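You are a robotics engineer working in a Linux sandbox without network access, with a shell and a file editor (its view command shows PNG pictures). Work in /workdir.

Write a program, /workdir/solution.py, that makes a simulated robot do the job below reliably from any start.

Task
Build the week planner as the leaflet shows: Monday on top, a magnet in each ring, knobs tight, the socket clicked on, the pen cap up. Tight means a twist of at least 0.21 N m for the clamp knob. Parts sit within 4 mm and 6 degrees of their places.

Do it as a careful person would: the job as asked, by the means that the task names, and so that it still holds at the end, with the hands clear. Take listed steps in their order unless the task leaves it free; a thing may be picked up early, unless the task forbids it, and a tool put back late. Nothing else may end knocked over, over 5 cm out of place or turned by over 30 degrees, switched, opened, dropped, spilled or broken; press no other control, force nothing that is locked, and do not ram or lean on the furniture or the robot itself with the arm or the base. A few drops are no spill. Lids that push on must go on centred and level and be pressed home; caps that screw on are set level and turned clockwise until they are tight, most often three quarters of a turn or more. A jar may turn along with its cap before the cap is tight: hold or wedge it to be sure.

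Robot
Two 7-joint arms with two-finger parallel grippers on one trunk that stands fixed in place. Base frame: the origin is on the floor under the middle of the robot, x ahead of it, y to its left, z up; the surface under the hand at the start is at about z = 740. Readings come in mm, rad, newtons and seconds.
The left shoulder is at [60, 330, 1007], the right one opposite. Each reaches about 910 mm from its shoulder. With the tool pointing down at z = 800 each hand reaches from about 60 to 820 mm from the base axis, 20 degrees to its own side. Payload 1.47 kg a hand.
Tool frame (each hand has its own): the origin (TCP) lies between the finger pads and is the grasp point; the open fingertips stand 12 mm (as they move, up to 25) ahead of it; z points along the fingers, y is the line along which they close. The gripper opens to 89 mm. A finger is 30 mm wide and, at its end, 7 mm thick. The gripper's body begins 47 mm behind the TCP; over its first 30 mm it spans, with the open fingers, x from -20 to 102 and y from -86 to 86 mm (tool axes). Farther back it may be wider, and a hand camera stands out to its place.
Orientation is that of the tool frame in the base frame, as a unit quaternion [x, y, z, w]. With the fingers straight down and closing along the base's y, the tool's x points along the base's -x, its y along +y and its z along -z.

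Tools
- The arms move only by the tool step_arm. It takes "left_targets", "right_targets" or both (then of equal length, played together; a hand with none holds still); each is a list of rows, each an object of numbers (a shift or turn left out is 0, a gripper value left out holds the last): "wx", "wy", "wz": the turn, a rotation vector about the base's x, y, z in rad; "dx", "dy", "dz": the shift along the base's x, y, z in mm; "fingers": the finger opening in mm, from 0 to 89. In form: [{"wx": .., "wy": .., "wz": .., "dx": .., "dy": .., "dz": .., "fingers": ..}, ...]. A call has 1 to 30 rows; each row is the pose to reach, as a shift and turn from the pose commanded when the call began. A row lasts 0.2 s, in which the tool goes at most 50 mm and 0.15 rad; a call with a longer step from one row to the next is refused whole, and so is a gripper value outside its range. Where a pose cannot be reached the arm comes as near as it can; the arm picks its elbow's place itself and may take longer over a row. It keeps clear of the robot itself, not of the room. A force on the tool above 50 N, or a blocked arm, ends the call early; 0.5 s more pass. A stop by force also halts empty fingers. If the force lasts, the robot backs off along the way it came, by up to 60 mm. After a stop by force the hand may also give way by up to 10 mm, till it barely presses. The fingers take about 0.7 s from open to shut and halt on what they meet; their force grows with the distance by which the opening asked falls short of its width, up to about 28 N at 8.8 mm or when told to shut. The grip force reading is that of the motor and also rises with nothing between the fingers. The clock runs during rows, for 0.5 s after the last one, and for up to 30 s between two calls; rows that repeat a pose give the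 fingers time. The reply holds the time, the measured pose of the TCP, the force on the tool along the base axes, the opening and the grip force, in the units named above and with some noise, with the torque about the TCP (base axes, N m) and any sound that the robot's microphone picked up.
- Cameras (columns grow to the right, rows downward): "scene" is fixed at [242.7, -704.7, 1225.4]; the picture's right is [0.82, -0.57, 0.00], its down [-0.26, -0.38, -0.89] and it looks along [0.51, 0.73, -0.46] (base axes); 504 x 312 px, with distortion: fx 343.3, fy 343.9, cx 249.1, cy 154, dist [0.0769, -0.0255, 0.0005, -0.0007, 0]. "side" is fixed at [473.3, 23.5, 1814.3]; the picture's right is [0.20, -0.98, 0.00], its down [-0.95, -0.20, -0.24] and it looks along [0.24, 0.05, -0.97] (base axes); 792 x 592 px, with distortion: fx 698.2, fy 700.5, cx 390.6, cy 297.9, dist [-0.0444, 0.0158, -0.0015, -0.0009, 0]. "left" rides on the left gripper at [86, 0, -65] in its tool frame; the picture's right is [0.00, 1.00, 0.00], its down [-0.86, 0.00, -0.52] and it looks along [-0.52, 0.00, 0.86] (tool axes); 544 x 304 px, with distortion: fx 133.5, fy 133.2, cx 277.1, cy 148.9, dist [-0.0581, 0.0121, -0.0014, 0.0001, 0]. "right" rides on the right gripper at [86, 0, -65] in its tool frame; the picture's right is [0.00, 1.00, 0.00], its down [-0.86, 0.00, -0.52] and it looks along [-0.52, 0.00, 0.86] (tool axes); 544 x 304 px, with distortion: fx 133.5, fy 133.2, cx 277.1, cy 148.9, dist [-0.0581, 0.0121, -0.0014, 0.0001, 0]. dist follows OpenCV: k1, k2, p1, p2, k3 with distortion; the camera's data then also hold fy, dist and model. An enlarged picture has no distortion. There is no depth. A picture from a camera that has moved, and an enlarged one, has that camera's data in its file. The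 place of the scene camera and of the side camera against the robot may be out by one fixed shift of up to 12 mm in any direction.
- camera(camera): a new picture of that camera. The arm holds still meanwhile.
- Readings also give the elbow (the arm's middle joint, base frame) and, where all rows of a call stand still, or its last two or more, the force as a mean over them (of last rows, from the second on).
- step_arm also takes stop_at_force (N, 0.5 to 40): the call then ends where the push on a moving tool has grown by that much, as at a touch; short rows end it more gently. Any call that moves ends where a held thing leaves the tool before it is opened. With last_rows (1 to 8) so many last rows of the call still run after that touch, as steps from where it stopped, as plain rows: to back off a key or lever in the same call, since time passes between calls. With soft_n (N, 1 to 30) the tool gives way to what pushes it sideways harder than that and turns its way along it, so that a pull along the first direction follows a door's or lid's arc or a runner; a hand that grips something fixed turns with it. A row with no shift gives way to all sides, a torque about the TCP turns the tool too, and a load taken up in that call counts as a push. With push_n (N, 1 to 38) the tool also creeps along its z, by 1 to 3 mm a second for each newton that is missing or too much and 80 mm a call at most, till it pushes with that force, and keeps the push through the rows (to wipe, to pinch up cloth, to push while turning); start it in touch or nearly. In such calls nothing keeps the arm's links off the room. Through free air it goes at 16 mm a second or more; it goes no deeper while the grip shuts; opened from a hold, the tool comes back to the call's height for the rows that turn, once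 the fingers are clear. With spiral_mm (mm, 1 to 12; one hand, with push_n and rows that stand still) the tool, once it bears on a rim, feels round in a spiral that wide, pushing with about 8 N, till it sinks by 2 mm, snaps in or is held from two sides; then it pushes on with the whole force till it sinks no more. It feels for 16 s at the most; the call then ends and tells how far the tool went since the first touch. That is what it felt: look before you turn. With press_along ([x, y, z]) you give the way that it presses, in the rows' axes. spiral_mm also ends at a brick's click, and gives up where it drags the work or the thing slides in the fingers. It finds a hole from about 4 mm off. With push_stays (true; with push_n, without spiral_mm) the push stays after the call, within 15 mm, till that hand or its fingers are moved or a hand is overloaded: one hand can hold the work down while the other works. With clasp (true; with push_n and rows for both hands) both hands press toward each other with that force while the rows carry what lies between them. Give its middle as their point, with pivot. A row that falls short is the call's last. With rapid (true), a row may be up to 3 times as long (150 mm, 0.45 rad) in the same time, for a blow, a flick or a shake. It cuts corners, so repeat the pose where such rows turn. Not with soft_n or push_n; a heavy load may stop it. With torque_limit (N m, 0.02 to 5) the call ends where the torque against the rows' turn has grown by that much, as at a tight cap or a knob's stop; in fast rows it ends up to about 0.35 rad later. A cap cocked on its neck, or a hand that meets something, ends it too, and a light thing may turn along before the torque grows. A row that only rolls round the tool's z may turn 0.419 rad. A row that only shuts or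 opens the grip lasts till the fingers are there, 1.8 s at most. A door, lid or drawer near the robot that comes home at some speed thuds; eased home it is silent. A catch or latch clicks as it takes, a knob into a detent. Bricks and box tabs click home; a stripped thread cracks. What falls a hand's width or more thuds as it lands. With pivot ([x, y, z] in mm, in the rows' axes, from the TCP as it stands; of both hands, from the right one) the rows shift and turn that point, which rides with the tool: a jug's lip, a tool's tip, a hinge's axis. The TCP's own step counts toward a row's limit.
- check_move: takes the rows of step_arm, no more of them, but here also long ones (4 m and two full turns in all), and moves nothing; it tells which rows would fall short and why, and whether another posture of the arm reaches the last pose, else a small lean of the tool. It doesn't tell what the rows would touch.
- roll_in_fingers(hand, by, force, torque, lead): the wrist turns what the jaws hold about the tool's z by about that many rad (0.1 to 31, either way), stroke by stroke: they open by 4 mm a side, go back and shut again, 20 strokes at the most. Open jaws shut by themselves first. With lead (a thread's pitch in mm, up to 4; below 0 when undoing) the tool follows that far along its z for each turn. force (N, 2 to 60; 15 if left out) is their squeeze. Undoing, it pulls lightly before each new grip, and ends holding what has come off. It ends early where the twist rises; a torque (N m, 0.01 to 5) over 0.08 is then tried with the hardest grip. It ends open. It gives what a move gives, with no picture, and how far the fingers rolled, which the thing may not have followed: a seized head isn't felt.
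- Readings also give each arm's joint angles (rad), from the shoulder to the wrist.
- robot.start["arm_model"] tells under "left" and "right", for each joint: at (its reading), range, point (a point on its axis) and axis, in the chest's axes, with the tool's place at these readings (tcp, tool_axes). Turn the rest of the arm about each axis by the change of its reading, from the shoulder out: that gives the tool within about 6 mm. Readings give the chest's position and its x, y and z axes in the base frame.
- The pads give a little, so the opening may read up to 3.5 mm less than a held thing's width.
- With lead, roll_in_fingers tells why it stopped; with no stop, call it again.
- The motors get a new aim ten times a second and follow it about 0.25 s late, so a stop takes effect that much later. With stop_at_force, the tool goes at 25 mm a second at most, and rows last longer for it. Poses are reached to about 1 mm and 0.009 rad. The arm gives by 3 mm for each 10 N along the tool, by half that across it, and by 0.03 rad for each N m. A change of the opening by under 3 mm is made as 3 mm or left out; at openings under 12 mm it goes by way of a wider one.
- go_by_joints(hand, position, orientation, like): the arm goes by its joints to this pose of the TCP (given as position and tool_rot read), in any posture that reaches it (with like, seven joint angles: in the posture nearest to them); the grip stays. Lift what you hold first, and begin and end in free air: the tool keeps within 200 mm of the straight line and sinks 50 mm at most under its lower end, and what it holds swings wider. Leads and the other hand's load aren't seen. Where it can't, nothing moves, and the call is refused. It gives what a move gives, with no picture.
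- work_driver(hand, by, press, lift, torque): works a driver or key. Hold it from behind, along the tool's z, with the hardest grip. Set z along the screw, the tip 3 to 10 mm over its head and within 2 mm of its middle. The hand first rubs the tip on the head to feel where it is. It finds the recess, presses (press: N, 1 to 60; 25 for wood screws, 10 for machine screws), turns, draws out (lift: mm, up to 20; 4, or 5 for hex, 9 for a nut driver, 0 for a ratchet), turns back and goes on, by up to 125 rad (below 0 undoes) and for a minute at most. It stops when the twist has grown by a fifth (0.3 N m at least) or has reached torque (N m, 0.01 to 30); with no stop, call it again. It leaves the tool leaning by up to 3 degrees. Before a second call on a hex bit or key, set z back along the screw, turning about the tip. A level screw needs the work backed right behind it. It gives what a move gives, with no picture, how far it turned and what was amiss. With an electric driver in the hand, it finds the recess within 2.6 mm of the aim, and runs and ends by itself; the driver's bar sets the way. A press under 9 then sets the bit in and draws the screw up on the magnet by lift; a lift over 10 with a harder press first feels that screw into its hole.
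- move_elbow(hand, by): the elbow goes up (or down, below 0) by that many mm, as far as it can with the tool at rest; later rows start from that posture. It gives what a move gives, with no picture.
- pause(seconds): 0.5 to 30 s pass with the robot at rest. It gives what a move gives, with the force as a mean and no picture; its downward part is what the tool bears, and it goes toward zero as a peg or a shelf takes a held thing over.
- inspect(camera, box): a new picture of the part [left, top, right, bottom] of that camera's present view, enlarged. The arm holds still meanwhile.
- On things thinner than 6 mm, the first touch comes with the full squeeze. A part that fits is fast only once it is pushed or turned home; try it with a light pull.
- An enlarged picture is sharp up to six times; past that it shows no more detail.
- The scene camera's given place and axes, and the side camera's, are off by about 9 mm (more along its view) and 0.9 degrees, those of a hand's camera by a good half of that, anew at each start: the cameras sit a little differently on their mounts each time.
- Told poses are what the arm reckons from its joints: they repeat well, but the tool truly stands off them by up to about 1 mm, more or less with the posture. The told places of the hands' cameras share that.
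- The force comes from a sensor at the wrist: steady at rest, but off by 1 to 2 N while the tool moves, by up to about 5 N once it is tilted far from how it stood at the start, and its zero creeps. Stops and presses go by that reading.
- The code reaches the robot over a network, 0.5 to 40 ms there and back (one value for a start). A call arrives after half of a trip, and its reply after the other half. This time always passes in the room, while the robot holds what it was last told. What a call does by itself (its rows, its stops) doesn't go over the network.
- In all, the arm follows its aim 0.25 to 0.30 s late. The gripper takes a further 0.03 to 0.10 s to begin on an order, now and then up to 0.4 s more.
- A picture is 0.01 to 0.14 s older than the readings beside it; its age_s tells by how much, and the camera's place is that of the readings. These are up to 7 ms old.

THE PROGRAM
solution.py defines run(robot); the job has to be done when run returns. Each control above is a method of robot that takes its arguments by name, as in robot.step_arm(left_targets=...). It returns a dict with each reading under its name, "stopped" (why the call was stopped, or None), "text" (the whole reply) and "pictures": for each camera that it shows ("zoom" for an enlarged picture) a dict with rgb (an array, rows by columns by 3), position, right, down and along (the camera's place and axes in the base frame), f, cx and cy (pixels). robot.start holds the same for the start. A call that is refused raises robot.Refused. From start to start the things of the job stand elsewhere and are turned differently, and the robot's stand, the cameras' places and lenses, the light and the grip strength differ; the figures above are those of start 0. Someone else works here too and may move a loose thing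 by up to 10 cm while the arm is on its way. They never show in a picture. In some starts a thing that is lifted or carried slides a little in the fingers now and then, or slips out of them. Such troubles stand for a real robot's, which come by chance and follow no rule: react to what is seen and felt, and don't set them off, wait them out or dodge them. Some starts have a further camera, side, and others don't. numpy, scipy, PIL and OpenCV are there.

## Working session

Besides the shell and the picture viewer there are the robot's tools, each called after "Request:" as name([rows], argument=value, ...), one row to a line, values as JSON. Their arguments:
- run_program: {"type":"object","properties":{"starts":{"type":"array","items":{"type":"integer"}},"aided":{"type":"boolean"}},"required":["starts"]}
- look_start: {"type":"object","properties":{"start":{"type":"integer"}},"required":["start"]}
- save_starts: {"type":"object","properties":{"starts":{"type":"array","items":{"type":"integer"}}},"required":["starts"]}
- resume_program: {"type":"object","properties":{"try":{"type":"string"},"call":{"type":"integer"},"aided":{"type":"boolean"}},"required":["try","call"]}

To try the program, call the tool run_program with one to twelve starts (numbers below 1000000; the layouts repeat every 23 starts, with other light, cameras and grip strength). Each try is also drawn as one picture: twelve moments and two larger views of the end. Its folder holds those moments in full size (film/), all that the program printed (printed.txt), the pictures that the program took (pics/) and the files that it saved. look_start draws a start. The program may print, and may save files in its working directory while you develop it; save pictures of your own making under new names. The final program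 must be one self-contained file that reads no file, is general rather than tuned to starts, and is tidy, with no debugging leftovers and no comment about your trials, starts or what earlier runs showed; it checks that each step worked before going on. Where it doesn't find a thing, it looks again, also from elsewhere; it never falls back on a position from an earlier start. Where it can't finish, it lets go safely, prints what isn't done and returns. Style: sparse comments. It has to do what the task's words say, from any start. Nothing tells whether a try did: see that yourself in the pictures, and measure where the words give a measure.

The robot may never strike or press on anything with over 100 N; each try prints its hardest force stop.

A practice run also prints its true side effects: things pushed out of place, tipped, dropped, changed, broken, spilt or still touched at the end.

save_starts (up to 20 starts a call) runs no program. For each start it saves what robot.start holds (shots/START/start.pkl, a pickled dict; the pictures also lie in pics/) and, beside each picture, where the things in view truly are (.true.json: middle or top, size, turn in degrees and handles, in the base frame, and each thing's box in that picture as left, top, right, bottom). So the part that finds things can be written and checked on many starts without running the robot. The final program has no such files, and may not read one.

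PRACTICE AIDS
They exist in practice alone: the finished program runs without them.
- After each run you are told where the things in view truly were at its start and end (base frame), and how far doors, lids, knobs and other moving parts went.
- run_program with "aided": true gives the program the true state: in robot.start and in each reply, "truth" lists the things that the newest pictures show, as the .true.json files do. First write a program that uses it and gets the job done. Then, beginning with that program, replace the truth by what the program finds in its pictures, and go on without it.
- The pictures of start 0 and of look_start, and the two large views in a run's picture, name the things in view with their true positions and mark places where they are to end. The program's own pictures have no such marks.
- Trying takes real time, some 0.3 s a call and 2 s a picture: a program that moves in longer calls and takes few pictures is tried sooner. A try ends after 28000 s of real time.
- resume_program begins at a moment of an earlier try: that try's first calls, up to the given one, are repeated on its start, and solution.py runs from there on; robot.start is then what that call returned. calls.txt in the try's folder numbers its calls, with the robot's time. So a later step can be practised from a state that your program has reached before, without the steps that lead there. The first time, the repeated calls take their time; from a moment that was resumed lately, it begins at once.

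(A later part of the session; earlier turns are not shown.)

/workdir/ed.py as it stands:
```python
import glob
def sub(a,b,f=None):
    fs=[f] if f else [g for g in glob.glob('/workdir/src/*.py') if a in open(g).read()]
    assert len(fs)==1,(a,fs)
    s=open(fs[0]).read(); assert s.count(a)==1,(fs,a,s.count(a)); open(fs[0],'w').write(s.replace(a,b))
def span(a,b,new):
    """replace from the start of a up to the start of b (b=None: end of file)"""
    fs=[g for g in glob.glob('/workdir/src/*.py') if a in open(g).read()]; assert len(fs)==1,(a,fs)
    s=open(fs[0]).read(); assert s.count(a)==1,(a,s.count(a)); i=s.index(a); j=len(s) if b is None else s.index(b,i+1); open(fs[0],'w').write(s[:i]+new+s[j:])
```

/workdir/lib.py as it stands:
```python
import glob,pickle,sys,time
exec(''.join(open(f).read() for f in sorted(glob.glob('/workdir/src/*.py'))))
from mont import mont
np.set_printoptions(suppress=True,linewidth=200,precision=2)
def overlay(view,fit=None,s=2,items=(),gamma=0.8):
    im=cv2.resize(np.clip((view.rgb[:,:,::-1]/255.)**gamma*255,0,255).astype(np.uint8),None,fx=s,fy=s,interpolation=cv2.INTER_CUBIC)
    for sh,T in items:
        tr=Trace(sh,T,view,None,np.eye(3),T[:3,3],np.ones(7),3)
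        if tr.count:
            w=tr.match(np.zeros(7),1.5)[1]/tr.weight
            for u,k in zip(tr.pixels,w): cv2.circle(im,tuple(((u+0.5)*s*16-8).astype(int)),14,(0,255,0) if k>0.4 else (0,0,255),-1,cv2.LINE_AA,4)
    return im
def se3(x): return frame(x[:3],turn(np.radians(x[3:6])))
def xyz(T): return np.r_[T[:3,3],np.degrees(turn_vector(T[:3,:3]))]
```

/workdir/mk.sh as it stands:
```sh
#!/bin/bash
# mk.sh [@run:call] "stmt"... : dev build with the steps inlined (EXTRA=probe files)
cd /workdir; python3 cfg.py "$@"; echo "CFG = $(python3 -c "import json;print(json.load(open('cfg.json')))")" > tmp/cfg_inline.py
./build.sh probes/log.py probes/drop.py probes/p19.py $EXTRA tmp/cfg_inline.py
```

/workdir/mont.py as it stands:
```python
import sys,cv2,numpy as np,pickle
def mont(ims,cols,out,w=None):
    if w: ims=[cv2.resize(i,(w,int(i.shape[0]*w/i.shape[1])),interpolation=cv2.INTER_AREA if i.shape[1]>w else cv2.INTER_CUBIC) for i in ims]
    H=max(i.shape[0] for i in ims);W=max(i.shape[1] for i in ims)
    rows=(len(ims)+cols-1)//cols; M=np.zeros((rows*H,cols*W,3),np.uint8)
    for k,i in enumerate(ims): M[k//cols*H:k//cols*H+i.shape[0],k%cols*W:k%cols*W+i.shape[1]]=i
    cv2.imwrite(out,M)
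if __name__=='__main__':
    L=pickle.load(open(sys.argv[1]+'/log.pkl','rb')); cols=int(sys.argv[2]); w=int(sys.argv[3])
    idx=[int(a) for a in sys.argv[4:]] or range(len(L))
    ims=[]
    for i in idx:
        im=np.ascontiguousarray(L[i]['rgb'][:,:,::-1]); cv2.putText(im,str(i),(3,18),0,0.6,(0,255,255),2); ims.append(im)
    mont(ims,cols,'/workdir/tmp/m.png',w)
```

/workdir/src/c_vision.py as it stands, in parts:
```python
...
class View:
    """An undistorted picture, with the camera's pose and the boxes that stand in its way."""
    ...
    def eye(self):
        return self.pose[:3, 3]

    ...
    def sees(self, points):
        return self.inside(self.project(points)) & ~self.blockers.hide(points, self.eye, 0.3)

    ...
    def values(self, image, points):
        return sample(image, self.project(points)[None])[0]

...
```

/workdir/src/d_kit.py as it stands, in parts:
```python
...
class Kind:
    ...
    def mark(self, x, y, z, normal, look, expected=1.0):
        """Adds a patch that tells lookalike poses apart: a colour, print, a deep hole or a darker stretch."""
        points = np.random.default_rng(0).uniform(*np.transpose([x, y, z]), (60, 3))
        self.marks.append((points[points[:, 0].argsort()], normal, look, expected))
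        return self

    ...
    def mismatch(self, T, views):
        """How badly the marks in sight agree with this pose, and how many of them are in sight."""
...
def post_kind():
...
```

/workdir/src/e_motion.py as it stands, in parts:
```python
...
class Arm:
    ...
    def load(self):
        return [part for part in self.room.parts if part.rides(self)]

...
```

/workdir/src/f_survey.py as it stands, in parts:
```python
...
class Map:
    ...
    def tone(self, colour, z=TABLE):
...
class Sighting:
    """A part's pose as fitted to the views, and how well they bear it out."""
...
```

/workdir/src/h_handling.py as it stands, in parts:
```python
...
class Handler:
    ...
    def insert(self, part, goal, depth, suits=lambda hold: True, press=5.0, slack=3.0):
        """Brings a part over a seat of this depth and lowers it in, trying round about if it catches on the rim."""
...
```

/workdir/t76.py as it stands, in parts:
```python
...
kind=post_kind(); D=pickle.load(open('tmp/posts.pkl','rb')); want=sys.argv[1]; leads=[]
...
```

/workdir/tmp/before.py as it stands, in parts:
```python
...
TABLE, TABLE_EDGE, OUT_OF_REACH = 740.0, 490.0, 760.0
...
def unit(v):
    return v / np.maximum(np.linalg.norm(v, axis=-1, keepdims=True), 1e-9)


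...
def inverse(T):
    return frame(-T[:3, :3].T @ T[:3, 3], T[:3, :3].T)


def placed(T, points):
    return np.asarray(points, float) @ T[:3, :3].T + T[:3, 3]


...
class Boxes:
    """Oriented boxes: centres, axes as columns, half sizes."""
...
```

```bash
cd /workdir && grep -n "def post_kind" -A45 src/d_kit.py && grep -n "def mismatch" -B3 -A50 src/*.py | head -120
```

```text
166:def post_kind():
167-    shape = Shape().box((-10.9, 10.9), (-10.9, 10.9), (0, POST_BODY))
168-    shape.cone((3.7, 3.7), (POST_BODY, POST_LENGTH - 0.4), (HOLE_X - STUD_X, 0), (False, True))
169-    for y in (-3.7, 3.7):
170-        shape.line((10.9, y, 0), (10.9, y, POST_BODY), X, X)
171-        for z, normal in ((0, -Z), (POST_BODY, Z)):
172-            shape.line((10.9, y, z), (2.5, y, z), normal, normal)
173-    kind = Kind(shape, 'light', [Y], rolls=4, finish='shiny')
174-    kind.lookalikes += [flip @ frame((POST_LENGTH - POST_BODY) * Z) for flip in kind.lookalikes[1::2]]
175-    kind.mark((-5.5, -3.5), (-1, 1), (194, 215), None, 'grey')
176-    kind.mark((3, 7), (-1, 1), (196, 215), None, 'grey', 0).mark((-7, 7), (-7, 7), (5, 25), None, 'grey')
177-    for axis in (X, Y):
178-        kind.pinch(axis, 22, [(0, 0, z) for z in (85, 110, 135)], np.cross(axis, Z), 180, (7, 2))
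179-        kind.pinch(axis, 22, [(0, 0, 170)], -Z, 30, (6,))
180-    return kind
181-
182-
183-def strip_kind(colour):
184-    kind = Kind(Shape(3).box((-111.6, 111.6), (-3, 3), (0.3, 29.6)), colour, [Z, Y])
185-    for x, normal in itertools.product((-1, 1), (-Y, Y)):
186-        kind.mark(sorted((97 * x, 78 * x)), 3 * normal[[1, 1]], (9, 21), normal, 'print', x < 0 and normal[1] < 0)
187-    kind.pinch(Y, 6, [(x, 0, 24) for x in range(-90, 91, 15)], -Z, 30, (8, 3), 0, (15, 30))
188-    kind.pinch(Y, 6, [(x, 0, 6) for x in range(-90, 91, 30)], Z, 30, (6,), 1.0, (15, 30))
189-    for face in (Y, -Y):
190-        kind.pinch(Z, 30, [(x, 0, 15) for x in (-100, -85, -60, -35, 35, 60, 85, 100)], face, 0, (1.4,), 1.0)
191-    return kind
192-
193-
194-def rail_kind():
195-    shape = Shape(3).box((-135, 135), (-10.9, 10.9), (0.3, 19.6))
196-    for x, (z, normal) in itertools.product((-STUD_X, STUD_X), ((0.3, -Z), (19.6, Z))):
197-        shape.loop(circle(6.1, z, (x, 0), 16), normal)
198-    kind = Kind(shape, 'navy', [Z], rolls=4, symmetry=2)
199-    for side in (-1, 1):
200-        kind.mark((-70, 70), (11 * side,) * 2, (6, 14), side * Y, 'print')
201-        kind.mark((-70, 70), (-4, 4), (10 + 10 * side,) * 2, side * Z, 'print', 0)
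202-    points = [(x, 0, 10) for x in (-60, -30, 0, 30, 60)]
203-    return kind.pinch(Y, 22, points, -Z, 45, (6, 1, -4)).pinch(Z, 20, points, Y, 180, (7,), 1.5)
204-
205-
206-def knob_kind():
207-    shape = Shape(1.5).cone((14.2, 15), (0, 0.8), rims=(True, False)).cone((15, 15), (0.8, 13.2), rims=(False, False))
208-    shape.cone((15, 14.2), (13.2, 14), rims=(False, True)).loop(circle(5.1, 14), Z).loop(circle(5.1, 0), -Z)
209-    kind = Kind(shape, 'dark', [Z, X], True, 1)
210-    kind.spins = [flip @ spin for flip in kind.lookalikes for spin in kind.spins]
211-    for slant in (45, 135, 225, 315):
src/d_kit.py-98-            best = moves[np.argsort(np.maximum(TABLE - 3 - points[..., 2].min(1), 0) - cover)[:25]]
src/d_kit.py-99-        return turned(shifted(T, R @ best[0, :3]), turn(R @ best[0, 3:]), centre + R @ best[0, :3])
src/d_kit.py-100-
src/d_kit.py:101:    def mismatch(self, T, views):
src/d_kit.py-102-        """How badly the marks in sight agree with this pose, and how many of them are in sight."""
src/d_kit.py-103-        errors = []
src/d_kit.py-104-        for (points, normal, look, expected), view in itertools.product(self.marks, views):
src/d_kit.py-105-            points = placed(T, points)
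src/d_kit.py-106-            sight = unit(view.eye - points[0])
src/d_kit.py-107-            if normal is None:
src/d_kit.py-108-                points = points + self.shape.high[0] * unit(sight - T[:3, 2] * (sight @ T[:3, 2]))
src/d_kit.py-109-            seen = view.sees(points)
src/d_kit.py-110-            facing = normal is None or sight @ T[:3, :3] @ normal > (0.85 if look == 'deep' else 0.45)
src/d_kit.py-111-            if facing and seen.mean() > 0.7:
src/d_kit.py-112-                light, above = (view.values(view.image, points[seen] + rise * T[:3, 2]).sum(1) for rise in (0, 6))
src/d_kit.py-113-                if look == 'print':
src/d_kit.py-114-                    value = np.clip((np.abs(np.diff(light)).mean() / (light.mean() + 20) - 0.04) / 0.08, 0, 1)
src/d_kit.py-115-                elif look == 'darker':
src/d_kit.py-116-                    value = np.mean(light < 0.75 * above)
src/d_kit.py-117-                elif look == 'deep':
src/d_kit.py-118-                    rim = view.values(view.image, points.mean(0) + circle(11, 0) @ T[:3, :3].T).sum(1)
src/d_kit.py-119-                    value = np.mean(light < 0.46 * np.median(rim))
src/d_kit.py-120-                else:
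src/d_kit.py-121-                    value = view.values(view.tone(look), points[seen]).mean()
src/d_kit.py-122-                errors.append(abs(value - expected))
src/d_kit.py-123-        return np.mean(errors) if errors else 0.3, len(errors)
src/d_kit.py-124-
src/d_kit.py-125-    def slid(self, T, view):
src/d_kit.py-126-        """The pose, shifted along a long part's length, at which its colour ends where the part does."""
src/d_kit.py-127-        low, high = np.sort(self.shape.hulls[0] @ self.long)[[0, -1]]
src/d_kit.py-128-        section = self.inner - np.outer(self.inner @ self.long, self.long)
src/d_kit.py-129-        depth = np.outer(np.linspace(0, 14, len(section)), self.long)
src/d_kit.py-130-        within = np.vstack([section + low * self.long + depth, section + high * self.long - depth])
src/d_kit.py-131-        beyond = np.vstack([section + low * self.long - depth, section + high * self.long + depth])
src/d_kit.py-132-
src/d_kit.py-133-        def contrast(shift):
src/d_kit.py-134-            pose = T @ frame(shift * self.long)
src/d_kit.py-135-            bare = beyond[~hidden(beyond, placed(inverse(pose), view.eye), self.shape.solids[:1], 0)]
src/d_kit.py-136-            tones = [(view.values(view.tone(self.colour), p) - 0.5) @ view.sees(p) if len(p) else 0
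src/d_kit.py-137-                     for p in (placed(pose, within), placed(pose, bare))]
src/d_kit.py-138-            return tones[0] - tones[1] - 0.15 * abs(shift) - 12 * (shift != 0)
src/d_kit.py-139-
src/d_kit.py-140-        return T @ frame(max(range(-100, 101, 2), key=contrast) * self.long)
src/d_kit.py-141-
src/d_kit.py-142-    def fill(self, T, views):
src/d_kit.py-143-        """The share of the part's outline that has its colour."""
src/d_kit.py-144-        points = placed(T, self.inner)
src/d_kit.py-145-        tones = np.concatenate([view.values(view.tone(self.colour), points)[view.sees(points)] for view in views])
src/d_kit.py-146-        return tones.mean() if len(tones) > 5 else 0.0
src/d_kit.py-147-
src/d_kit.py-148-
src/d_kit.py-149-def base_kind():
src/d_kit.py-150-    shape = Shape(3).box((-135, 135), (-60, 1), (1.9, 15)).box((-135, 135), (39, 60), (1.9, 15))
src/d_kit.py-151-    shape.box((-135, 135), (1, 39), (1.9, 39.2)).cone((7, 7), (15, 23.4), SOCKET_STUD, (False, True))
```

```bash
cd /workdir && cat t76.py && wc -l src/*.py && diff -r src bak/src_17b | head -150
```

```text
from t10 import *
kind=post_kind(); D=pickle.load(open('tmp/posts.pkl','rb')); want=sys.argv[1]; leads=[]
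for run,tag,T,vs in D:
    if tag!=want: continue
    V=[]
    for p,pose,white,b,shade in vs: v=View(p,pose,white); v.blockers=Boxes(**b); v.shade=shade; V.append(v)
    sigma=(4,4,.3,0,0,2) if tag=='survey' else (2,2,.5,.1,.1,1.5)
    S=[Sighting(kind,T@f,V,sigma) for f in kind.lookalikes]
    roll=max(S[i].merit for i in (2,4,6)); end=max(S[i].merit for i in (1,3,5,7,8,9,10,11)); e=max((S[i] for i in (1,3,5,7,8,9,10,11)),key=lambda s:s.merit)
    leads.append((S[0].merit-roll,S[0].merit-end,S[0].mismatch,e.mismatch if e.marks else 0))
L=np.array(leads); print(want,len(L),'roll lead',np.sort(L[:,0])[:8],'\n end lead',np.sort(L[:,1])[:12],'neg',(L[:,1]<0).sum(),'\n true mm',np.sort(L[:,2])[-8:],'wrong-end mm<=0.3:',(L[:,3]<=0.3).sum())
   203 src/a_geometry.py
   164 src/b_arm.py
   201 src/c_vision.py
   260 src/d_kit.py
   363 src/e_motion.py
   146 src/f_survey.py
   150 src/g_plan.py
   586 src/h_handling.py
   416 src/i_job.py
  2489 total
diff -r src/b_arm.py bak/src_17b/b_arm.py
9,12d8
< class Snag(Trouble):
<     """An arm was stopped by something in its way."""
< 
< 
diff -r src/e_motion.py bak/src_17b/e_motion.py
276c276
<                 raise Snag(f'the {self.hand} arm was stopped on its way')
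---
>                 raise Trouble(f'the {self.hand} arm was stopped on its way')
291c291
<             raise Snag(f'the {self.hand} arm was stopped on its way')
---
>             raise Trouble(f'the {self.hand} arm was stopped on its way')
diff -r src/f_survey.py bak/src_17b/f_survey.py
115,122d114
<     def or_sunk(self, sigma):
<         """Tries a poorly fitting shiny part, whose colour tells nothing, lower in the fingers and upside down."""
<         changes = [frame(-drop * self.kind.long) for drop in range(7, 57, 7)] + self.kind.lookalikes[1::2]
<         others = [Sighting(self.kind, self.pose @ change, self.views, sigma, *self.frame)
<                   for change in changes if self.mirrors and self.quality < 0.6]
<         other = max(others, key=lambda sighting: sighting.quality ** 2 * sighting.fit.count, default=self)
<         return other if other.quality > max(self.quality + 0.12, 0.58) else self
< 
diff -r src/h_handling.py bak/src_17b/h_handling.py
254c254
<         best = Sighting(kind, part.pose, views, sigma, *grasp).or_slid(sigma).or_sunk(sigma)
---
>         best = Sighting(kind, part.pose, views, sigma, *grasp).or_slid(sigma)
380c380
<         """Puts down what the hand holds, or leaves it where it is caught, and draws back from whatever is near."""
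---
>         """Puts down what the hand holds and draws it back from whatever is near."""
382,387c382
<             try:
<                 self.put_away(arm, part)
<             except Snag:
<                 part.check_held()
<                 part.put(part.pose)
<                 arm.grip(min(arm.width + 20, 89))
---
>             self.put_away(arm, part)
429d423
<         arm.shift(ABOVE_RIM * Z, 8, stop_at_force=5)
```

```bash
cd /workdir && sed -n 1,100p src/d_kit.py && cat src/f_survey.py
```

```text
# ---------------------------------------------------------------- the kit

DAYS = {'Friday': 'orange', 'Thursday': 'pink', 'Wednesday': 'blue', 'Tuesday': 'green', 'Monday': 'yellow'}
RIDGE_Y, RIDGE_TOP, PLATE_TOP, HOLE_X, STUD_X = 20.0, 40.0, 16.0, 115.0, 119.5
POST_FOOT, POST_BODY, POST_LENGTH, STRIP_HEIGHT = 6.0, 187.0, 221.0, 30.0
RAIL_TOP, POCKET_FLOOR, SOCKET_TOP, PEN_FLOOR, RACK_FLOOR, CRADLE_FLOOR = 213.0, 8.0, 64.0, 27.0, 4.0, 3.0
POCKET, SOCKET_STUD = (-59.6, -30.7), (112.0, -35.0)


class Hold:
    """A way to pinch a part: the tool's pose in the part's frame, and the width between the pads.

    A loose part may also be met with the tool leaning, as the closing fingers then turn it into line.
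    """

    def __init__(self, tool, width, cost, leans=()):
        self.tool, self.width, self.cost, self.leans = tool, width, cost, leans

    def fits(self, opening):
        return opening > max(self.width - 4.5, 2)


class Kind:
    """What a sort of part looks like, how it can lie on the table and how it can be held."""

    def __init__(self, shape, colour, ups, round_=False, rolls=2, symmetry=1, finish='plain', cradle=0.0):
        self.shape, self.colour, self.round, self.finish = shape.done(), colour, round_, finish
        self.holds, self.marks, self.ups, self.cradle = [], [], [unit(np.array(up, float)) for up in ups], cradle
        self.long = long = Z if round_ else np.eye(3)[np.argmax(shape.high - shape.low)]
        self.slender = (shape.high - shape.low) @ long > 5 * np.median(shape.high - shape.low)
        across = X if long[2] else Z
        self.lookalikes = [turned(np.eye(4), about(across, flip) @ about(long, roll), shape.middle)
                           for roll in np.arange(0, 360, 360 / rolls) for flip in (0, 180)]
        self.spins = [frame(R=about(Z, angle)) for angle in np.arange(0, 360, 360 / (24 if round_ else symmetry))]
        cloud = np.random.default_rng(0).uniform(shape.low, shape.high, (400, 3))
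        self.inner = cloud[np.any([(cloud @ n.T < d - 1).all(1) for n, d in shape.solids], 0)][:80]

    def pinch(self, axis, width, points, toward, spread, depths, cost=0.0, leans=(), corner=0):
        """Adds holds that close along the axis, the fingers pointing within spread degrees of toward.

        With corner, the part is held that far off the middle of the pads, so that slanting fingers clear the table.
        """
        opened = gripper_boxes(min(width + 7, 89))
        for angle, sign, (k, depth) in itertools.product(range(-spread, min(spread + 1, 180), 15), (1, -1),
                                                         enumerate(depths)):
            z = about(axis, angle) @ toward
            R = np.c_[np.cross(sign * axis, z), sign * axis, z]
            for point, aside in itertools.product(np.array(points, float), {corner, -corner}):
                tool = frame(point + R @ (aside, 0, depth - fingertip(width)), R)
                if opened.at(tool).clearance(self.shape.boxes) > 0.4:
                    askew = abs((angle + 45) % 90 - 45) / 90
                    lever = np.linalg.norm(point - self.shape.middle) / 70
                    leaning = [turned(tool, about(self.long, s * lean), point) for lean in leans for s in (1, -1)]
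                    self.holds.append(Hold(tool, width, cost + 0.5 * k + askew + lever ** 2, leaning))
        return self

    def mark(self, x, y, z, normal, look, expected=1.0):
        """Adds a patch that tells lookalike poses apart: a colour, print, a deep hole or a darker stretch."""
        points = np.random.default_rng(0).uniform(*np.transpose([x, y, z]), (60, 3))
        self.marks.append((points[points[:, 0].argsort()], normal, look, expected))
        return self

    def resting(self, up, x=0.0, y=0.0, yaw=0.0):
        """The pose on the table with this side up and, at yaw 0, the longest side along x."""
        along = np.eye(3)[np.argmax((self.shape.high - self.shape.low) * (np.abs(up) < 0.5))]
        side = unit(np.cross(up, Z if self.round and abs(up[2]) < 0.5 else along))
        R = about(Z, yaw) @ np.array([np.cross(side, up), side, up])
        middle = R @ self.shape.middle
        return frame((x - middle[0], y - middle[1], TABLE - np.min(self.shape.corners @ up)), R)

    def settled(self, T):
        """The nearest pose in which the part lies on the bare table."""
        side, step = (self.ups[-1], 15) if self.round else (Y, 90)
        up = T[:3, :3] @ max([Z, -Z] + [about(Z, angle) @ side for angle in range(0, 360, step)], key=T[2, :3].dot)
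        T = turned(T, Rotation.align_vectors([Z], [up])[0].as_matrix(), placed(T, self.shape.middle))
        return shifted(T, (TABLE - placed(T, self.shape.corners)[:, 2].min()) * Z)

    def outlined(self, T, views, edge, random):
        """A pose near T at which the part covers as much of its colour in the views, and as little else, as may be."""
        cloud, centre, R = self.inner - self.shape.middle, placed(T, self.shape.middle), T[:3, :3]
        cloud = np.vstack([cloud, random.choice(self.shape.points, 50) - self.shape.middle])
        worths = [(view.tone(self.colour) - 0.55) * view.clear_at(centre[2], edge) for view in views]
        reach = (np.r_[12 + 40 * self.long, 0.15 + self.long] if np.ptp(cloud @ self.long) > 100
                 else np.repeat([14, 1.2], 3))
        best = np.zeros((1, 6))
        for scale in np.geomspace(1, 0.02, 12):
            moves = np.vstack([best, random.choice(best, 500) + random.normal(size=(500, 6)) * reach * scale])
            turns = Rotation.from_rotvec(-moves[:, 3:]).as_matrix()
            points = (cloud @ turns + moves[:, None, :3]) @ R.T + centre
            cover = 0
            for view, worth in zip(views, worths):
                pixels = view.project(points)
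                spread = (pixels - pixels.mean(1, keepdims=True)) / view.f
                area = np.sqrt(np.linalg.det(spread.transpose(0, 2, 1) @ spread))
                cover = cover + area * np.mean(sample(worth, pixels) * view.inside(pixels), 1)
            best = moves[np.argsort(np.maximum(TABLE - 3 - points[..., 2].min(1), 0) - cover)[:25]]
        return turned(shifted(T, R @ best[0, :3]), turn(R @ best[0, 3:]), centre + R @ best[0, :3])



# ---------------------------------------------------------------- finding things

class Map:
    """Views laid out as seen from straight above."""
    CELL = 2.0
    XS, YS = np.arange(420, 1160, CELL), np.arange(-720, 720, CELL)

    def __init__(self, views):
        self.views, self.masks = views, [view.clear_at(TABLE + 45) for view in views]

    def tone(self, colour, z=TABLE):
        points = np.stack(np.broadcast_arrays(self.XS[:, None], self.YS, z), -1)
        total, weights = 0, 1e-9
        for view, mask in zip(self.views, self.masks):
            pixels, sight = view.project(points), view.eye - points
            weight = (sample(mask, pixels) * view.inside(pixels) * view.f ** 2
                      * (sight[..., 2] / np.sum(sight ** 2, 2)) ** 4)
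            weight = weight * 1e6
            total, weights = total + weight * sample(view.tone(colour), pixels), weights + weight
        return (total / weights).astype(np.float32)

    def where(self, cells):
        """From columns and rows to x and y."""
        return np.asarray(cells, float)[..., ::-1] * self.CELL + [self.XS[0], self.YS[0]]

    def largest(self, mask):
        """The places of the cells in the mask's largest patch."""
        count, labels, stats, _ = cv2.connectedComponentsWithStats(mask.astype(np.uint8))
        cells = np.argwhere(labels == 1 + stats[1:, cv2.CC_STAT_AREA].argmax()) if count > 1 else np.zeros((0, 2))
        return self.where(cells[:, ::-1])

    def table_edge(self):
        band = self.tone('table')[:, np.abs(self.YS) < 450] > 0.5
        return float(np.median(self.XS[band.argmax(0)][band.any(0)]))

    def leaflet(self):
        """The boxes that the leaflet stands in, leaning back from its front edge."""
        cells = self.largest((self.tone('light') > 0.5) & (self.XS[:, None] > 790) & (np.abs(self.YS) < 560))
        if len(cells) < 1000:
            return Boxes.join([])
        front = cells[np.unique(cells[:, 1], return_index=True)[1]]
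        lines = [np.polyfit(*pair.T[::-1], 1) for pair in map(np.array, itertools.combinations(front[::9], 2))]
        edge = max((front[np.abs(np.polyval(line, front[:, 1]) - front[:, 0]) < 3] for line in lines
                    if abs(line[0]) < 0.6), key=len)
        (_, a), (_, b), line = edge[0], edge[-1], np.polyfit(edge[:, 1], edge[:, 0], 1)
        T = frame((np.polyval(line, (a + b) / 2), (a + b) / 2, TABLE), about(Z, -np.degrees(np.arctan(line[0]))))
        half = (b - a) / T[0, 0] / 2 + 8
        return Boxes.spanning([[(0.3 * z - 6, 300), (-half, half), (z, z + 80)] for z in range(0, 320, 80)]).at(T)

    def rack(self, edge):
        """The boxes round the low wooden rack that the strips stand in: its floor, and a comb to the left and right."""
        wood = ((self.tone('wood', TABLE + 4) > 0.5) & (self.XS[:, None] > edge + 10)).astype(np.uint8)
        wood = cv2.morphologyEx(wood, cv2.MORPH_OPEN, np.ones((3, 3)))
        cells = self.largest(cv2.morphologyEx(wood, cv2.MORPH_CLOSE, np.ones((15, 15))))
        if len(cells) < 500:
            return Boxes.join([])
        (x, y), (length, width), yaw = cv2.minAreaRect(cells.astype(np.float32))
        if abs(np.sin(np.radians(yaw))) > 0.7:
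            length, width, yaw = width, length, yaw - 90
        a, b = length / 2 + 3, width / 2 + 3
        limits = [[(-a, a), span, (0, top)]
                  for span, top in (((-b, b), RACK_FLOOR), ((-b, 20 - b), 14), ((b - 20, b), 14))]
        return Boxes.spanning(limits).at(frame((x, y, TABLE), about(Z, yaw)))

    def guesses(self, kind, up, allowed, count):
        """Poses, with their merits, at which a part with this side up would cover a patch of its colour."""
        corners = placed(kind.resting(up), kind.shape.corners)
        length, width = np.ptp(corners[:, :2], axis=0) / 2
        top = corners[:, 2].max() if width < 40 else TABLE + PLATE_TOP
        tone = self.tone(kind.colour, top) * allowed
        column, row, columns, rows = cv2.boundingRect(cv2.medianBlur((tone > 0.4).astype(np.uint8), 3))
        if not rows:
            return []
        tone, disc = tone[row:row + rows, column:column + columns], kind.round and abs(up[2]) > 0.5
        steps = np.arange(-(np.hypot(length, width) + 8) // self.CELL, 0) * self.CELL
        x, y = np.meshgrid(*[np.r_[steps, 0, -steps[::-1]]] * 2, indexing='ij')
        best, yaws = np.zeros_like(tone), np.zeros_like(tone)
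        for yaw in [0] if disc else np.arange(-90, 90, np.clip(25 * width / length, 2.5, 10) if width < 40 else 4):
            u, v, _ = np.tensordot(about(Z, -yaw), [x, y, 0 * x], 1)
            outside = np.hypot(x, y) - width if disc else np.maximum(np.abs(u) - length, np.abs(v) - width)
            inner, rim = outside < 0, (outside > 1.5) & (outside < 7)
            kernel = (inner / inner.sum() - 0.7 * rim / rim.sum()).astype(np.float32)
            match = cv2.filter2D(tone, -1, kernel, borderType=cv2.BORDER_CONSTANT)
            yaws[match > best], best = yaw, np.maximum(best, match)
        found = []
        while len(found) < count and best.max() > 0.22:
            i, j = np.unravel_index(best.argmax(), best.shape)
            found.append((best[i, j], kind.resting(up, *self.where((j + column, i + row)), yaws[i, j])))
            cv2.ellipse(best, (int(j), int(i)), (int(width / 2 + 4), int(length / 2)),
                        -float(yaws[i, j]), 0, 360, 0, -1)
        return found


class Sighting:
    """A part's pose as fitted to the views, and how well they bear it out."""

    def __init__(self, kind, guess, views, sigma, axes=np.eye(3), pivot=None):
        self.kind, self.views, self.frame = kind, views, (axes, pivot)
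        self.mirrors = kind.finish == 'shiny' and placed(guess, kind.shape.middle)[2] > TABLE + 53
        colour = None if self.mirrors or kind.finish == 'two-tone' else kind.colour
        self.fit = Fit([(kind.shape, view) for view in views], guess, sigma, colour, axes, pivot)
        self.pose, self.quality, self.mismatch, self.marks = self.fit.pose, self.fit.score, 0.3, 0
        if not self.mirrors:
            self.quality *= min(1.0, 0.25 + 1.25 * kind.fill(self.pose, views))
            self.mismatch, self.marks = kind.mismatch(self.pose, views)

    def or_slid(self, sigma):
        """Tries a long part shifted along its length to where its colour ends."""
        pose = self.kind.slid(self.pose, self.views[0]) if self.kind.slender and not self.mirrors else self.pose
        other = Sighting(self.kind, pose, self.views, sigma, *self.frame) if gap(pose, self.pose)[0] > 3 else self
        return other if other.quality > self.quality + 0.1 else self

    def or_sunk(self, sigma):
        """Tries a poorly fitting shiny part, whose colour tells nothing, lower in the fingers and upside down."""
        changes = [frame(-drop * self.kind.long) for drop in range(7, 57, 7)] + self.kind.lookalikes[1::2]
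        others = [Sighting(self.kind, self.pose @ change, self.views, sigma, *self.frame)
                  for change in changes if self.mirrors and self.quality < 0.6]
        other = max(others, key=lambda sighting: sighting.quality ** 2 * sighting.fit.count, default=self)
        return other if other.quality > max(self.quality + 0.12, 0.58) else self

    @property
    def merit(self):
        return self.quality - 0.6 * self.mismatch

    def best_lookalike(self, sigma, bias=0.04):
        """Tries the part turned over and round; the present pose stays unless another is clearly better."""
        others = [Sighting(self.kind, self.pose @ flip, self.views, sigma) for flip in self.kind.lookalikes[1:]]
        return max([self] + others, key=lambda sighting: sighting.merit + bias * (sighting is self))


def fallen_sighting(kind, guess, views, edge, random, supported):
    """The best sighting of a part that lies anyhow near the guess; of equals, one that lies level."""
    def best(guesses, sigma):
        for _ in range(2):
            found = max((Sighting(kind, T, views, sigma) for T in guesses), key=lambda s: s.quality - 0.3 * s.mirrors)
            guesses = [found.pose @ frame(shift * kind.long) for shift in (range(-80, 81, 8) if kind.slender else [0])]
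        return found

    level, wide = (3, 3, 1, 0.3, 0.3, 3), (3, 3, 3, 4, 4, 4)
    poses = [guess] + [kind.outlined(guess @ flip, views, edge, random) for flip in kind.lookalikes[:2] * 2]
    poses += [T @ kind.lookalikes[1] for T in poses if kind.round]
    lying, leaning = best([supported(kind, kind.settled(T)) for T in poses], level), best(poses, wide)
    lead = 0.06 if kind.slender else 0.12
    return (leaning if leaning.quality > lying.quality + lead else lying).best_lookalike(np.divide(level, 2))
```

```bash
cd /workdir && grep -n "TABLE_EDGE" src/*.py | head; grep -n "None, '" src/d_kit.py; cp -r src bak/src_18a; cat > tmp/e1.py <<'E'
from ed import *
sub("points = points + self.shape.high[0] * unit(","points = points + self.round * self.shape.high[0] * unit(")
sub("""    kind.mark((-5.5, -3.5), (-1, 1), (194, 215), None, 'grey')
    kind.mark((3, 7), (-1, 1), (196, 215), None, 'grey', 0).mark((-7, 7), (-7, 7), (5, 25), None, 'grey')
""","""    kind.mark((-5.5, -3.5), (-1, 1), (205, 218), None, 'grey').mark((3, 7), (-1, 1), (205, 218), None, 'grey', 0)
    kind.mark((-7, 7), (-7, 7), (5, 25), None, 'grey').mark((-5, 5), (-5, 5), (-32, -20), None, 'grey', 0)
""")
E
python3 -c "import sys; sys.path.insert(0,'.'); exec(open('tmp/e1.py').read())"; cat t10.py | head -20; ./mk.sh "whole()"; export OMP_NUM_THREADS=1; python3 t76.py survey & python3 t76.py look; wait
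```

```text
src/a_geometry.py:10:TABLE, TABLE_EDGE, OUT_OF_REACH = 740.0, 490.0, 760.0
src/e_motion.py:193:            harm = (np.exp((TABLE_EDGE - x) / scatter) + (not rolls) * np.exp((x - OUT_OF_REACH) / scatter)
175:    kind.mark((-5.5, -3.5), (-1, 1), (194, 215), None, 'grey')
176:    kind.mark((3, 7), (-1, 1), (196, 215), None, 'grey', 0).mark((-7, 7), (-7, 7), (5, 25), None, 'grey')
253:    kind = Kind(shape, 'purple', [X], True, 1, cradle=CRADLE_FLOOR).mark((-2, 2), (-2, 2), (96, 98), None, 'purple', 0)
from lib import *
def views(run):
    out=[]
    for p in pickle.load(open(f'/workdir/runs/{run}/log.pkl','rb')):
        if isinstance(p['rgb'],bytes): p['rgb']=cv2.imdecode(np.frombuffer(p['rgb'],np.uint8),1)
        v=View(p,p['pose'],p['white']); v.p=p; v.blockers=Boxes(**p['blockers']); out.append(v)
    return out
def kinds(): return dict(base=base_kind(),post=post_kind(),rail=rail_kind(),knob=knob_kind(),magnet=magnet_kind(),eraser=eraser_kind(),socket=socket_kind(),pen=pen_kind(),**{c:strip_kind(c) for c in DAYS.values()})
def calib(V):
    mount=V[0].p['mount']; shots=[(finger_outline(v.p['w']),v) for v in V]
    for sigma in ((4, 4, 7, 0.6, 0.6, 0.6), (1, 1, 1.5, 0.4, 0.4, 0.4)):
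        for _,v in shots: v.pose=mount; v.blockers=Boxes.join([])
        fit=Fit(shots,np.eye(4),sigma,axes=mount[:3,:3],pivot=mount[:3,3]); mount=inverse(fit.pose)@mount
    for v in V: v.pose=mount
    return mount,fit
if __name__=='__main__':
    L=views('011_start4'); ims=[]
    for i in (0,4,7,10):
        m,f=calib(L[i:i+3]); print(f.score,xyz(inverse(L[0 if i==0 else 4].p['mount'])@m)); ims+=[overlay(v,items=[(finger_outline(v.p['w']),np.eye(4))],s=1,gamma=0.6) for v in L[i:i+3]]
    mont(ims,3,'tmp/m.png',480)
2766 solution.py
look 51 roll lead [-0.01 -0.   -0.   -0.    0.    0.01  0.01  0.02] 
 end lead [-0.09 -0.08 -0.06 -0.06 -0.06 -0.05 -0.05 -0.03 -0.02  0.01  0.01  0.02] neg 9 
 true mm [0.24 0.25 0.25 0.25 0.29 0.5  0.5  0.5 ] wrong-end mm<=0.3: 19
survey 52 roll lead [0.04 0.05 0.05 0.09 0.1  0.11 0.11 0.11] 
 end lead [-0.1  -0.08 -0.07 -0.07 -0.06 -0.06 -0.06 -0.05 -0.05 -0.05 -0.04 -0.04] neg 19 
 true mm [0.03 0.03 0.04 0.04 0.04 0.04 0.04 0.06] wrong-end mm<=0.3: 42
```

```bash
cd /workdir && grep -n "def overlay" -A22 lib.py; cat > t77.py <<'E'
from t10 import *
kind=post_kind(); D=pickle.load(open('tmp/posts.pkl','rb')); want=sys.argv[1]; ims=[]
for run,tag,T,vs in D:
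    if tag!=want: continue
    V=[]
    for p,pose,white,b,shade in vs: v=View(p,pose,white); v.blockers=Boxes(**b); v.shade=shade; V.append(v)
    sigma=(4,4,.3,0,0,2) if tag=='survey' else (2,2,.5,.1,.1,1.5)
    S=[Sighting(kind,T@f,V,sigma) for f in kind.lookalikes]
    i=max((1,3,5,7,8,9,10,11),key=lambda i:S[i].merit); e=S[i]
    if e.merit>S[0].merit-0.02:
        def marks(T):
            out=[]
            for m in list(kind.marks):
                all_=kind.marks; kind.marks=[m]; out.append('%.2f/%d'%kind.mismatch(T,V)); kind.marks=all_
            return out
        print(run,len(V),'stud',np.round(placed(T,(0,0,215))[:2]),'foot',np.round(T[:2,3]),i,'q %.2f %.2f'%(S[0].quality,e.quality),marks(S[0].pose),marks(e.pose),'shift',np.round(placed(inverse(T)@e.pose,(0,0,0))[2]))
        if len(ims)<6:
            v=max(V,key=lambda v:v.sees(placed(T,kind.inner)).mean()); ims.append(overlay(v,items=[(kind.shape,e.pose)],s=2))
mont(ims,2,'tmp/m.png',800)
E
python3 t77.py survey
```

```text
5:def overlay(view,fit=None,s=2,items=(),gamma=0.8):
6-    im=cv2.resize(np.clip((view.rgb[:,:,::-1]/255.)**gamma*255,0,255).astype(np.uint8),None,fx=s,fy=s,interpolation=cv2.INTER_CUBIC)
7-    for sh,T in items:
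8-        tr=Trace(sh,T,view,None,np.eye(3),T[:3,3],np.ones(7),3)
9-        if tr.count:
10-            w=tr.match(np.zeros(7),1.5)[1]/tr.weight
11-            for u,k in zip(tr.pixels,w): cv2.circle(im,tuple(((u+0.5)*s*16-8).astype(int)),14,(0,255,0) if k>0.4 else (0,0,255),-1,cv2.LINE_AA,4)
12-    return im
13-def se3(x): return frame(x[:3],turn(np.radians(x[3:6])))
14-def xyz(T): return np.r_[T[:3,3],np.degrees(turn_vector(T[:3,:3]))]
075_start2020 2 stud [ 722. -136.] foot [510. -99.] 11 q 0.48 0.56 ['0.02/2', '0.00/2', '0.06/1', '0.30/0'] ['0.30/0', '0.11/1', '0.05/2', '0.22/2'] shift 187.0
075_start2020 2 stud [ 876. -216.] foot [ 661. -227.] 11 q 0.46 0.57 ['0.09/2', '0.00/2', '0.30/0', '0.30/0'] ['0.30/0', '0.30/0', '0.14/2', '0.29/2'] shift 186.0
075_start3000 2 stud [ 831. -150.] foot [ 618. -173.] 11 q 0.46 0.62 ['0.01/2', '0.00/2', '0.30/0', '0.30/0'] ['0.30/0', '0.30/0', '0.09/2', '0.28/2'] shift 187.0
075_start3010 2 stud [ 856. -151.] foot [ 641. -138.] 11 q 0.47 0.62 ['0.01/2', '0.00/2', '0.30/0', '0.30/0'] ['0.30/0', '0.30/0', '0.08/2', '0.24/2'] shift 187.0
076_start4005 2 stud [ 742. -122.] foot [ 527. -131.] 11 q 0.44 0.59 ['0.01/2', '0.00/2', '0.30/0', '0.30/0'] ['0.30/0', '0.30/0', '0.07/2', '0.26/2'] shift 187.0
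076_start4008 2 stud [ 846. -150.] foot [ 631. -153.] 11 q 0.43 0.61 ['0.01/2', '0.00/2', '0.30/0', '0.30/0'] ['0.30/0', '0.30/0', '0.08/2', '0.21/2'] shift 187.0
076_start4010 2 stud [ 723. -145.] foot [ 509. -160.] 11 q 0.44 0.56 ['0.02/2', '0.00/2', '0.30/0', '0.30/0'] ['0.30/0', '0.30/0', '0.07/2', '0.24/2'] shift 187.0
076_start4013 2 stud [ 717. -218.] foot [ 505. -182.] 11 q 0.54 0.64 ['0.04/2', '0.00/2', '0.00/1', '0.30/0'] ['0.30/0', '0.30/0', '0.08/2', '0.23/2'] shift 187.0
076_start4016 2 stud [ 822. -173.] foot [ 607. -167.] 11 q 0.40 0.52 ['0.01/2', '0.00/2', '0.00/1', '0.00/1'] ['1.00/1', '0.00/1', '0.03/2', '0.11/2'] shift 187.0
076_start4016 2 stud [ 856. -214.] foot [ 641. -221.] 11 q 0.43 0.59 ['0.01/2', '0.00/2', '0.30/0', '0.30/0'] ['0.30/0', '0.30/0', '0.12/2', '0.30/2'] shift 187.0
076_start4017 2 stud [ 716. -137.] foot [ 504. -172.] 11 q 0.41 0.53 ['0.03/2', '0.00/2', '0.05/2', '0.30/0'] ['0.30/0', '0.30/0', '0.05/2', '0.22/2'] shift 187.0
076_start4017 2 stud [ 856. -223.] foot [ 641. -229.] 11 q 0.43 0.60 ['0.06/2', '0.00/2', '0.30/0', '0.30/0'] ['0.30/0', '0.30/0', '0.11/2', '0.29/2'] shift 187.0
076_start4018 2 stud [ 845. -106.] foot [ 631. -124.] 11 q 0.41 0.57 ['0.01/2', '0.00/2', '0.30/0', '0.30/0'] ['0.30/0', '0.30/0', '0.09/2', '0.25/2'] shift 187.0
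076_start4018 2 stud [ 720. -220.] foot [ 505. -209.] 11 q 0.48 0.59 ['0.04/2', '0.00/2', '0.13/2', '0.30/0'] ['0.30/0', '0.30/0', '0.09/2', '0.26/2'] shift 187.0
079_start6001 2 stud [ 864. -146.] foot [ 649. -146.] 11 q 0.47 0.58 ['0.01/2', '0.00/2', '0.30/0', '0.30/0'] ['0.30/0', '0.30/0', '0.11/2', '0.25/2'] shift 187.0
079_start6003 2 stud [ 831. -106.] foot [ 622. -157.] 11 q 0.35 0.53 ['0.01/2', '0.00/2', '0.30/0', '0.30/0'] ['0.30/0', '0.30/0', '0.07/2', '0.26/2'] shift 187.0
079_start6006 2 stud [ 741. -120.] foot [ 527. -130.] 11 q 0.43 0.55 ['0.04/2', '0.00/2', '0.11/1', '0.30/0'] ['0.30/0', '0.30/0', '0.06/2', '0.21/2'] shift 187.0
079_start6016 2 stud [ 832. -165.] foot [ 618. -145.] 11 q 0.46 0.62 ['0.01/2', '0.00/2', '0.30/0', '0.30/0'] ['0.30/0', '0.30/0', '0.10/2', '0.24/2'] shift 187.0
079_start6021 2 stud [ 738. -141.] foot [ 523. -123.] 11 q 0.46 0.55 ['0.01/2', '0.00/2', '0.14/1', '0.30/0'] ['0.30/0', '0.30/0', '0.05/2', '0.23/2'] shift 187.0
079_start6021 2 stud [ 877. -216.] foot [ 662. -211.] 11 q 0.49 0.60 ['0.00/2', '0.00/2', '0.30/0', '0.30/0'] ['0.30/0', '0.30/0', '0.09/2', '0.28/2'] shift 187.0
```

```bash
cd /workdir && cat > tmp/e1.py <<'E'
from ed import *
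sub("""    kind.mark((-7, 7), (-7, 7), (5, 25), None, 'grey').mark((-5, 5), (-5, 5), (-32, -20), None, 'grey', 0)
""","""    kind.mark((-7, 7), (-7, 7), (5, 25), None, 'grey').mark((-5, 5), (-5, 5), (-31, -18), None, 'stud', 0)
    kind.mark((-5, 5), (-5, 5), (205, 218), None, 'stud')
""")
sub("""            seen = view.sees(points)
            facing""","""            seen = view.sees(points)
            if look in ('grey', 'stud'):
                rays = points - view.eye
                seen &= view.eye[0] + rays[:, 0] / rays[:, 2] * (TABLE - view.eye[2]) > TABLE_EDGE + 3
            facing""")
sub("""                else:
                    value = view.values(view.tone(look), points[seen]).mean()
""","""                elif look == 'stud':
                    value = np.clip(view.values(view.tone('grey'), points[seen]).mean() / 0.15 - 0.3, 0, 1)
                else:
                    value = view.values(view.tone(look), points[seen]).mean()
""")
E
python3 -c "import sys; sys.path.insert(0,'.'); exec(open('tmp/e1.py').read())"; grep -n "'grey'" src/*.py; ./mk.sh "whole()"; export OMP_NUM_THREADS=1; python3 t76.py survey & python3 t76.py look; wait;  python3 t77.py survey & python3 t77.py look; wait
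```

```text
src/c_vision.py:12:    'light': (None, 0, -1, 0.15, 0.8, 9), 'grey': (None, 0, -1, 0.3, -1, 9),
src/d_kit.py:110:            if look in ('grey', 'stud'):
src/d_kit.py:124:                    value = np.clip(view.values(view.tone('grey'), points[seen]).mean() / 0.15 - 0.3, 0, 1)
src/d_kit.py:180:    kind.mark((-5.5, -3.5), (-1, 1), (205, 218), None, 'grey').mark((3, 7), (-1, 1), (205, 218), None, 'grey', 0)
src/d_kit.py:181:    kind.mark((-7, 7), (-7, 7), (5, 25), None, 'grey').mark((-5, 5), (-5, 5), (-31, -18), None, 'stud', 0)
2772 solution.py
look 51 roll lead [-0.06 -0.03 -0.01 -0.   -0.   -0.    0.    0.01] 
 end lead [-0.17 -0.16 -0.04 -0.03 -0.02  0.    0.    0.01  0.01  0.03  0.03  0.05] neg 5 
 true mm [0.2 0.2 0.2 0.2 0.5 0.5 0.5 0.6] wrong-end mm<=0.3: 8
survey 52 roll lead [0.01 0.01 0.02 0.04 0.06 0.07 0.07 0.08] 
 end lead [0.05 0.07 0.09 0.11 0.12 0.13 0.13 0.14 0.14 0.15 0.15 0.15] neg 0 
 true mm [0.03 0.03 0.03 0.03 0.03 0.03 0.03 0.05] wrong-end mm<=0.3: 1
075_start2005 1 stud [ 726. -157.] foot [ 518. -104.] 8 q 0.86 0.86 ['0.30/0', '0.30/0', '0.00/1', '0.30/0', '0.30/0'] ['0.30/0', '0.30/0', '0.00/1', '0.30/0', '0.30/0'] shift 187.0
075_start2005 1 stud [ 776. -207.] foot [ 562. -231.] 8 q 0.75 0.81 ['0.00/1', '0.00/1', '0.00/1', '1.00/1', '0.00/1'] ['0.25/1', '0.00/1', '0.00/1', '1.00/1', '0.00/1'] shift 187.0
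076_start4011 1 stud [ 776. -128.] foot [ 562. -146.] 8 q 0.85 0.86 ['0.30/0', '0.30/0', '0.00/1', '1.00/1', '0.30/0'] ['1.00/1', '0.00/1', '0.00/1', '0.30/0', '0.00/1'] shift 187.0
076_start4018 1 stud [ 844. -107.] foot [ 630. -124.] 10 q 0.93 0.81 ['0.30/0', '0.30/0', '0.00/1', '1.00/1', '0.30/0'] ['0.81/1', '0.27/1', '0.00/1', '0.30/0', '0.00/1'] shift 187.0
079_start6003 1 stud [ 765. -216.] foot [ 550. -197.] 9 q 0.18 0.14 ['1.00/1', '0.00/1', '0.00/1', '1.00/1', '1.00/1'] ['0.00/1', '0.30/0', '1.00/1', '0.00/1', '0.00/1'] shift 187.0
079_start6005 1 stud [ 815. -187.] foot [ 601. -174.] 1 q 0.22 0.16 ['0.30/0', '0.30/0', '0.00/1', '1.00/1', '0.30/0'] ['0.00/1', '1.00/1', '0.30/0', '0.30/0', '0.00/1'] shift 221.0
079_start6005 1 stud [ 787. -215.] foot [ 572. -213.] 8 q 0.72 0.82 ['0.01/1', '0.00/1', '0.00/1', '1.00/1', '0.00/1'] ['0.66/1', '0.20/1', '0.00/1', '1.00/1', '0.00/1'] shift 187.0
079_start6006 1 stud [ 740. -173.] foot [ 525. -170.] 8 q 0.86 0.85 ['0.30/0', '0.30/0', '0.00/1', '0.30/0', '0.30/0'] ['0.30/0', '0.30/0', '0.00/1', '0.30/0', '0.30/0'] shift 187.0
079_start6021 1 stud [ 878. -215.] foot [ 663. -211.] 8 q 0.74 0.85 ['0.00/1', '0.00/1', '0.00/1', '1.00/1', '0.00/1'] ['0.94/1', '0.01/1', '0.00/1', '1.00/1', '0.00/1'] shift 187.0Traceback (most recent call last):
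  File "/workdir/t77.py", line 19, in <module>
    mont(ims,2,'tmp/m.png',800)
    ~~~~^^^^^^^^^^^^^^^^^^^^^^^
  File "/workdir/mont.py", line 4, in mont
    H=max(i.shape[0] for i in ims);W=max(i.shape[1] for i in ims)
ValueError: max() iterable argument is empty
```

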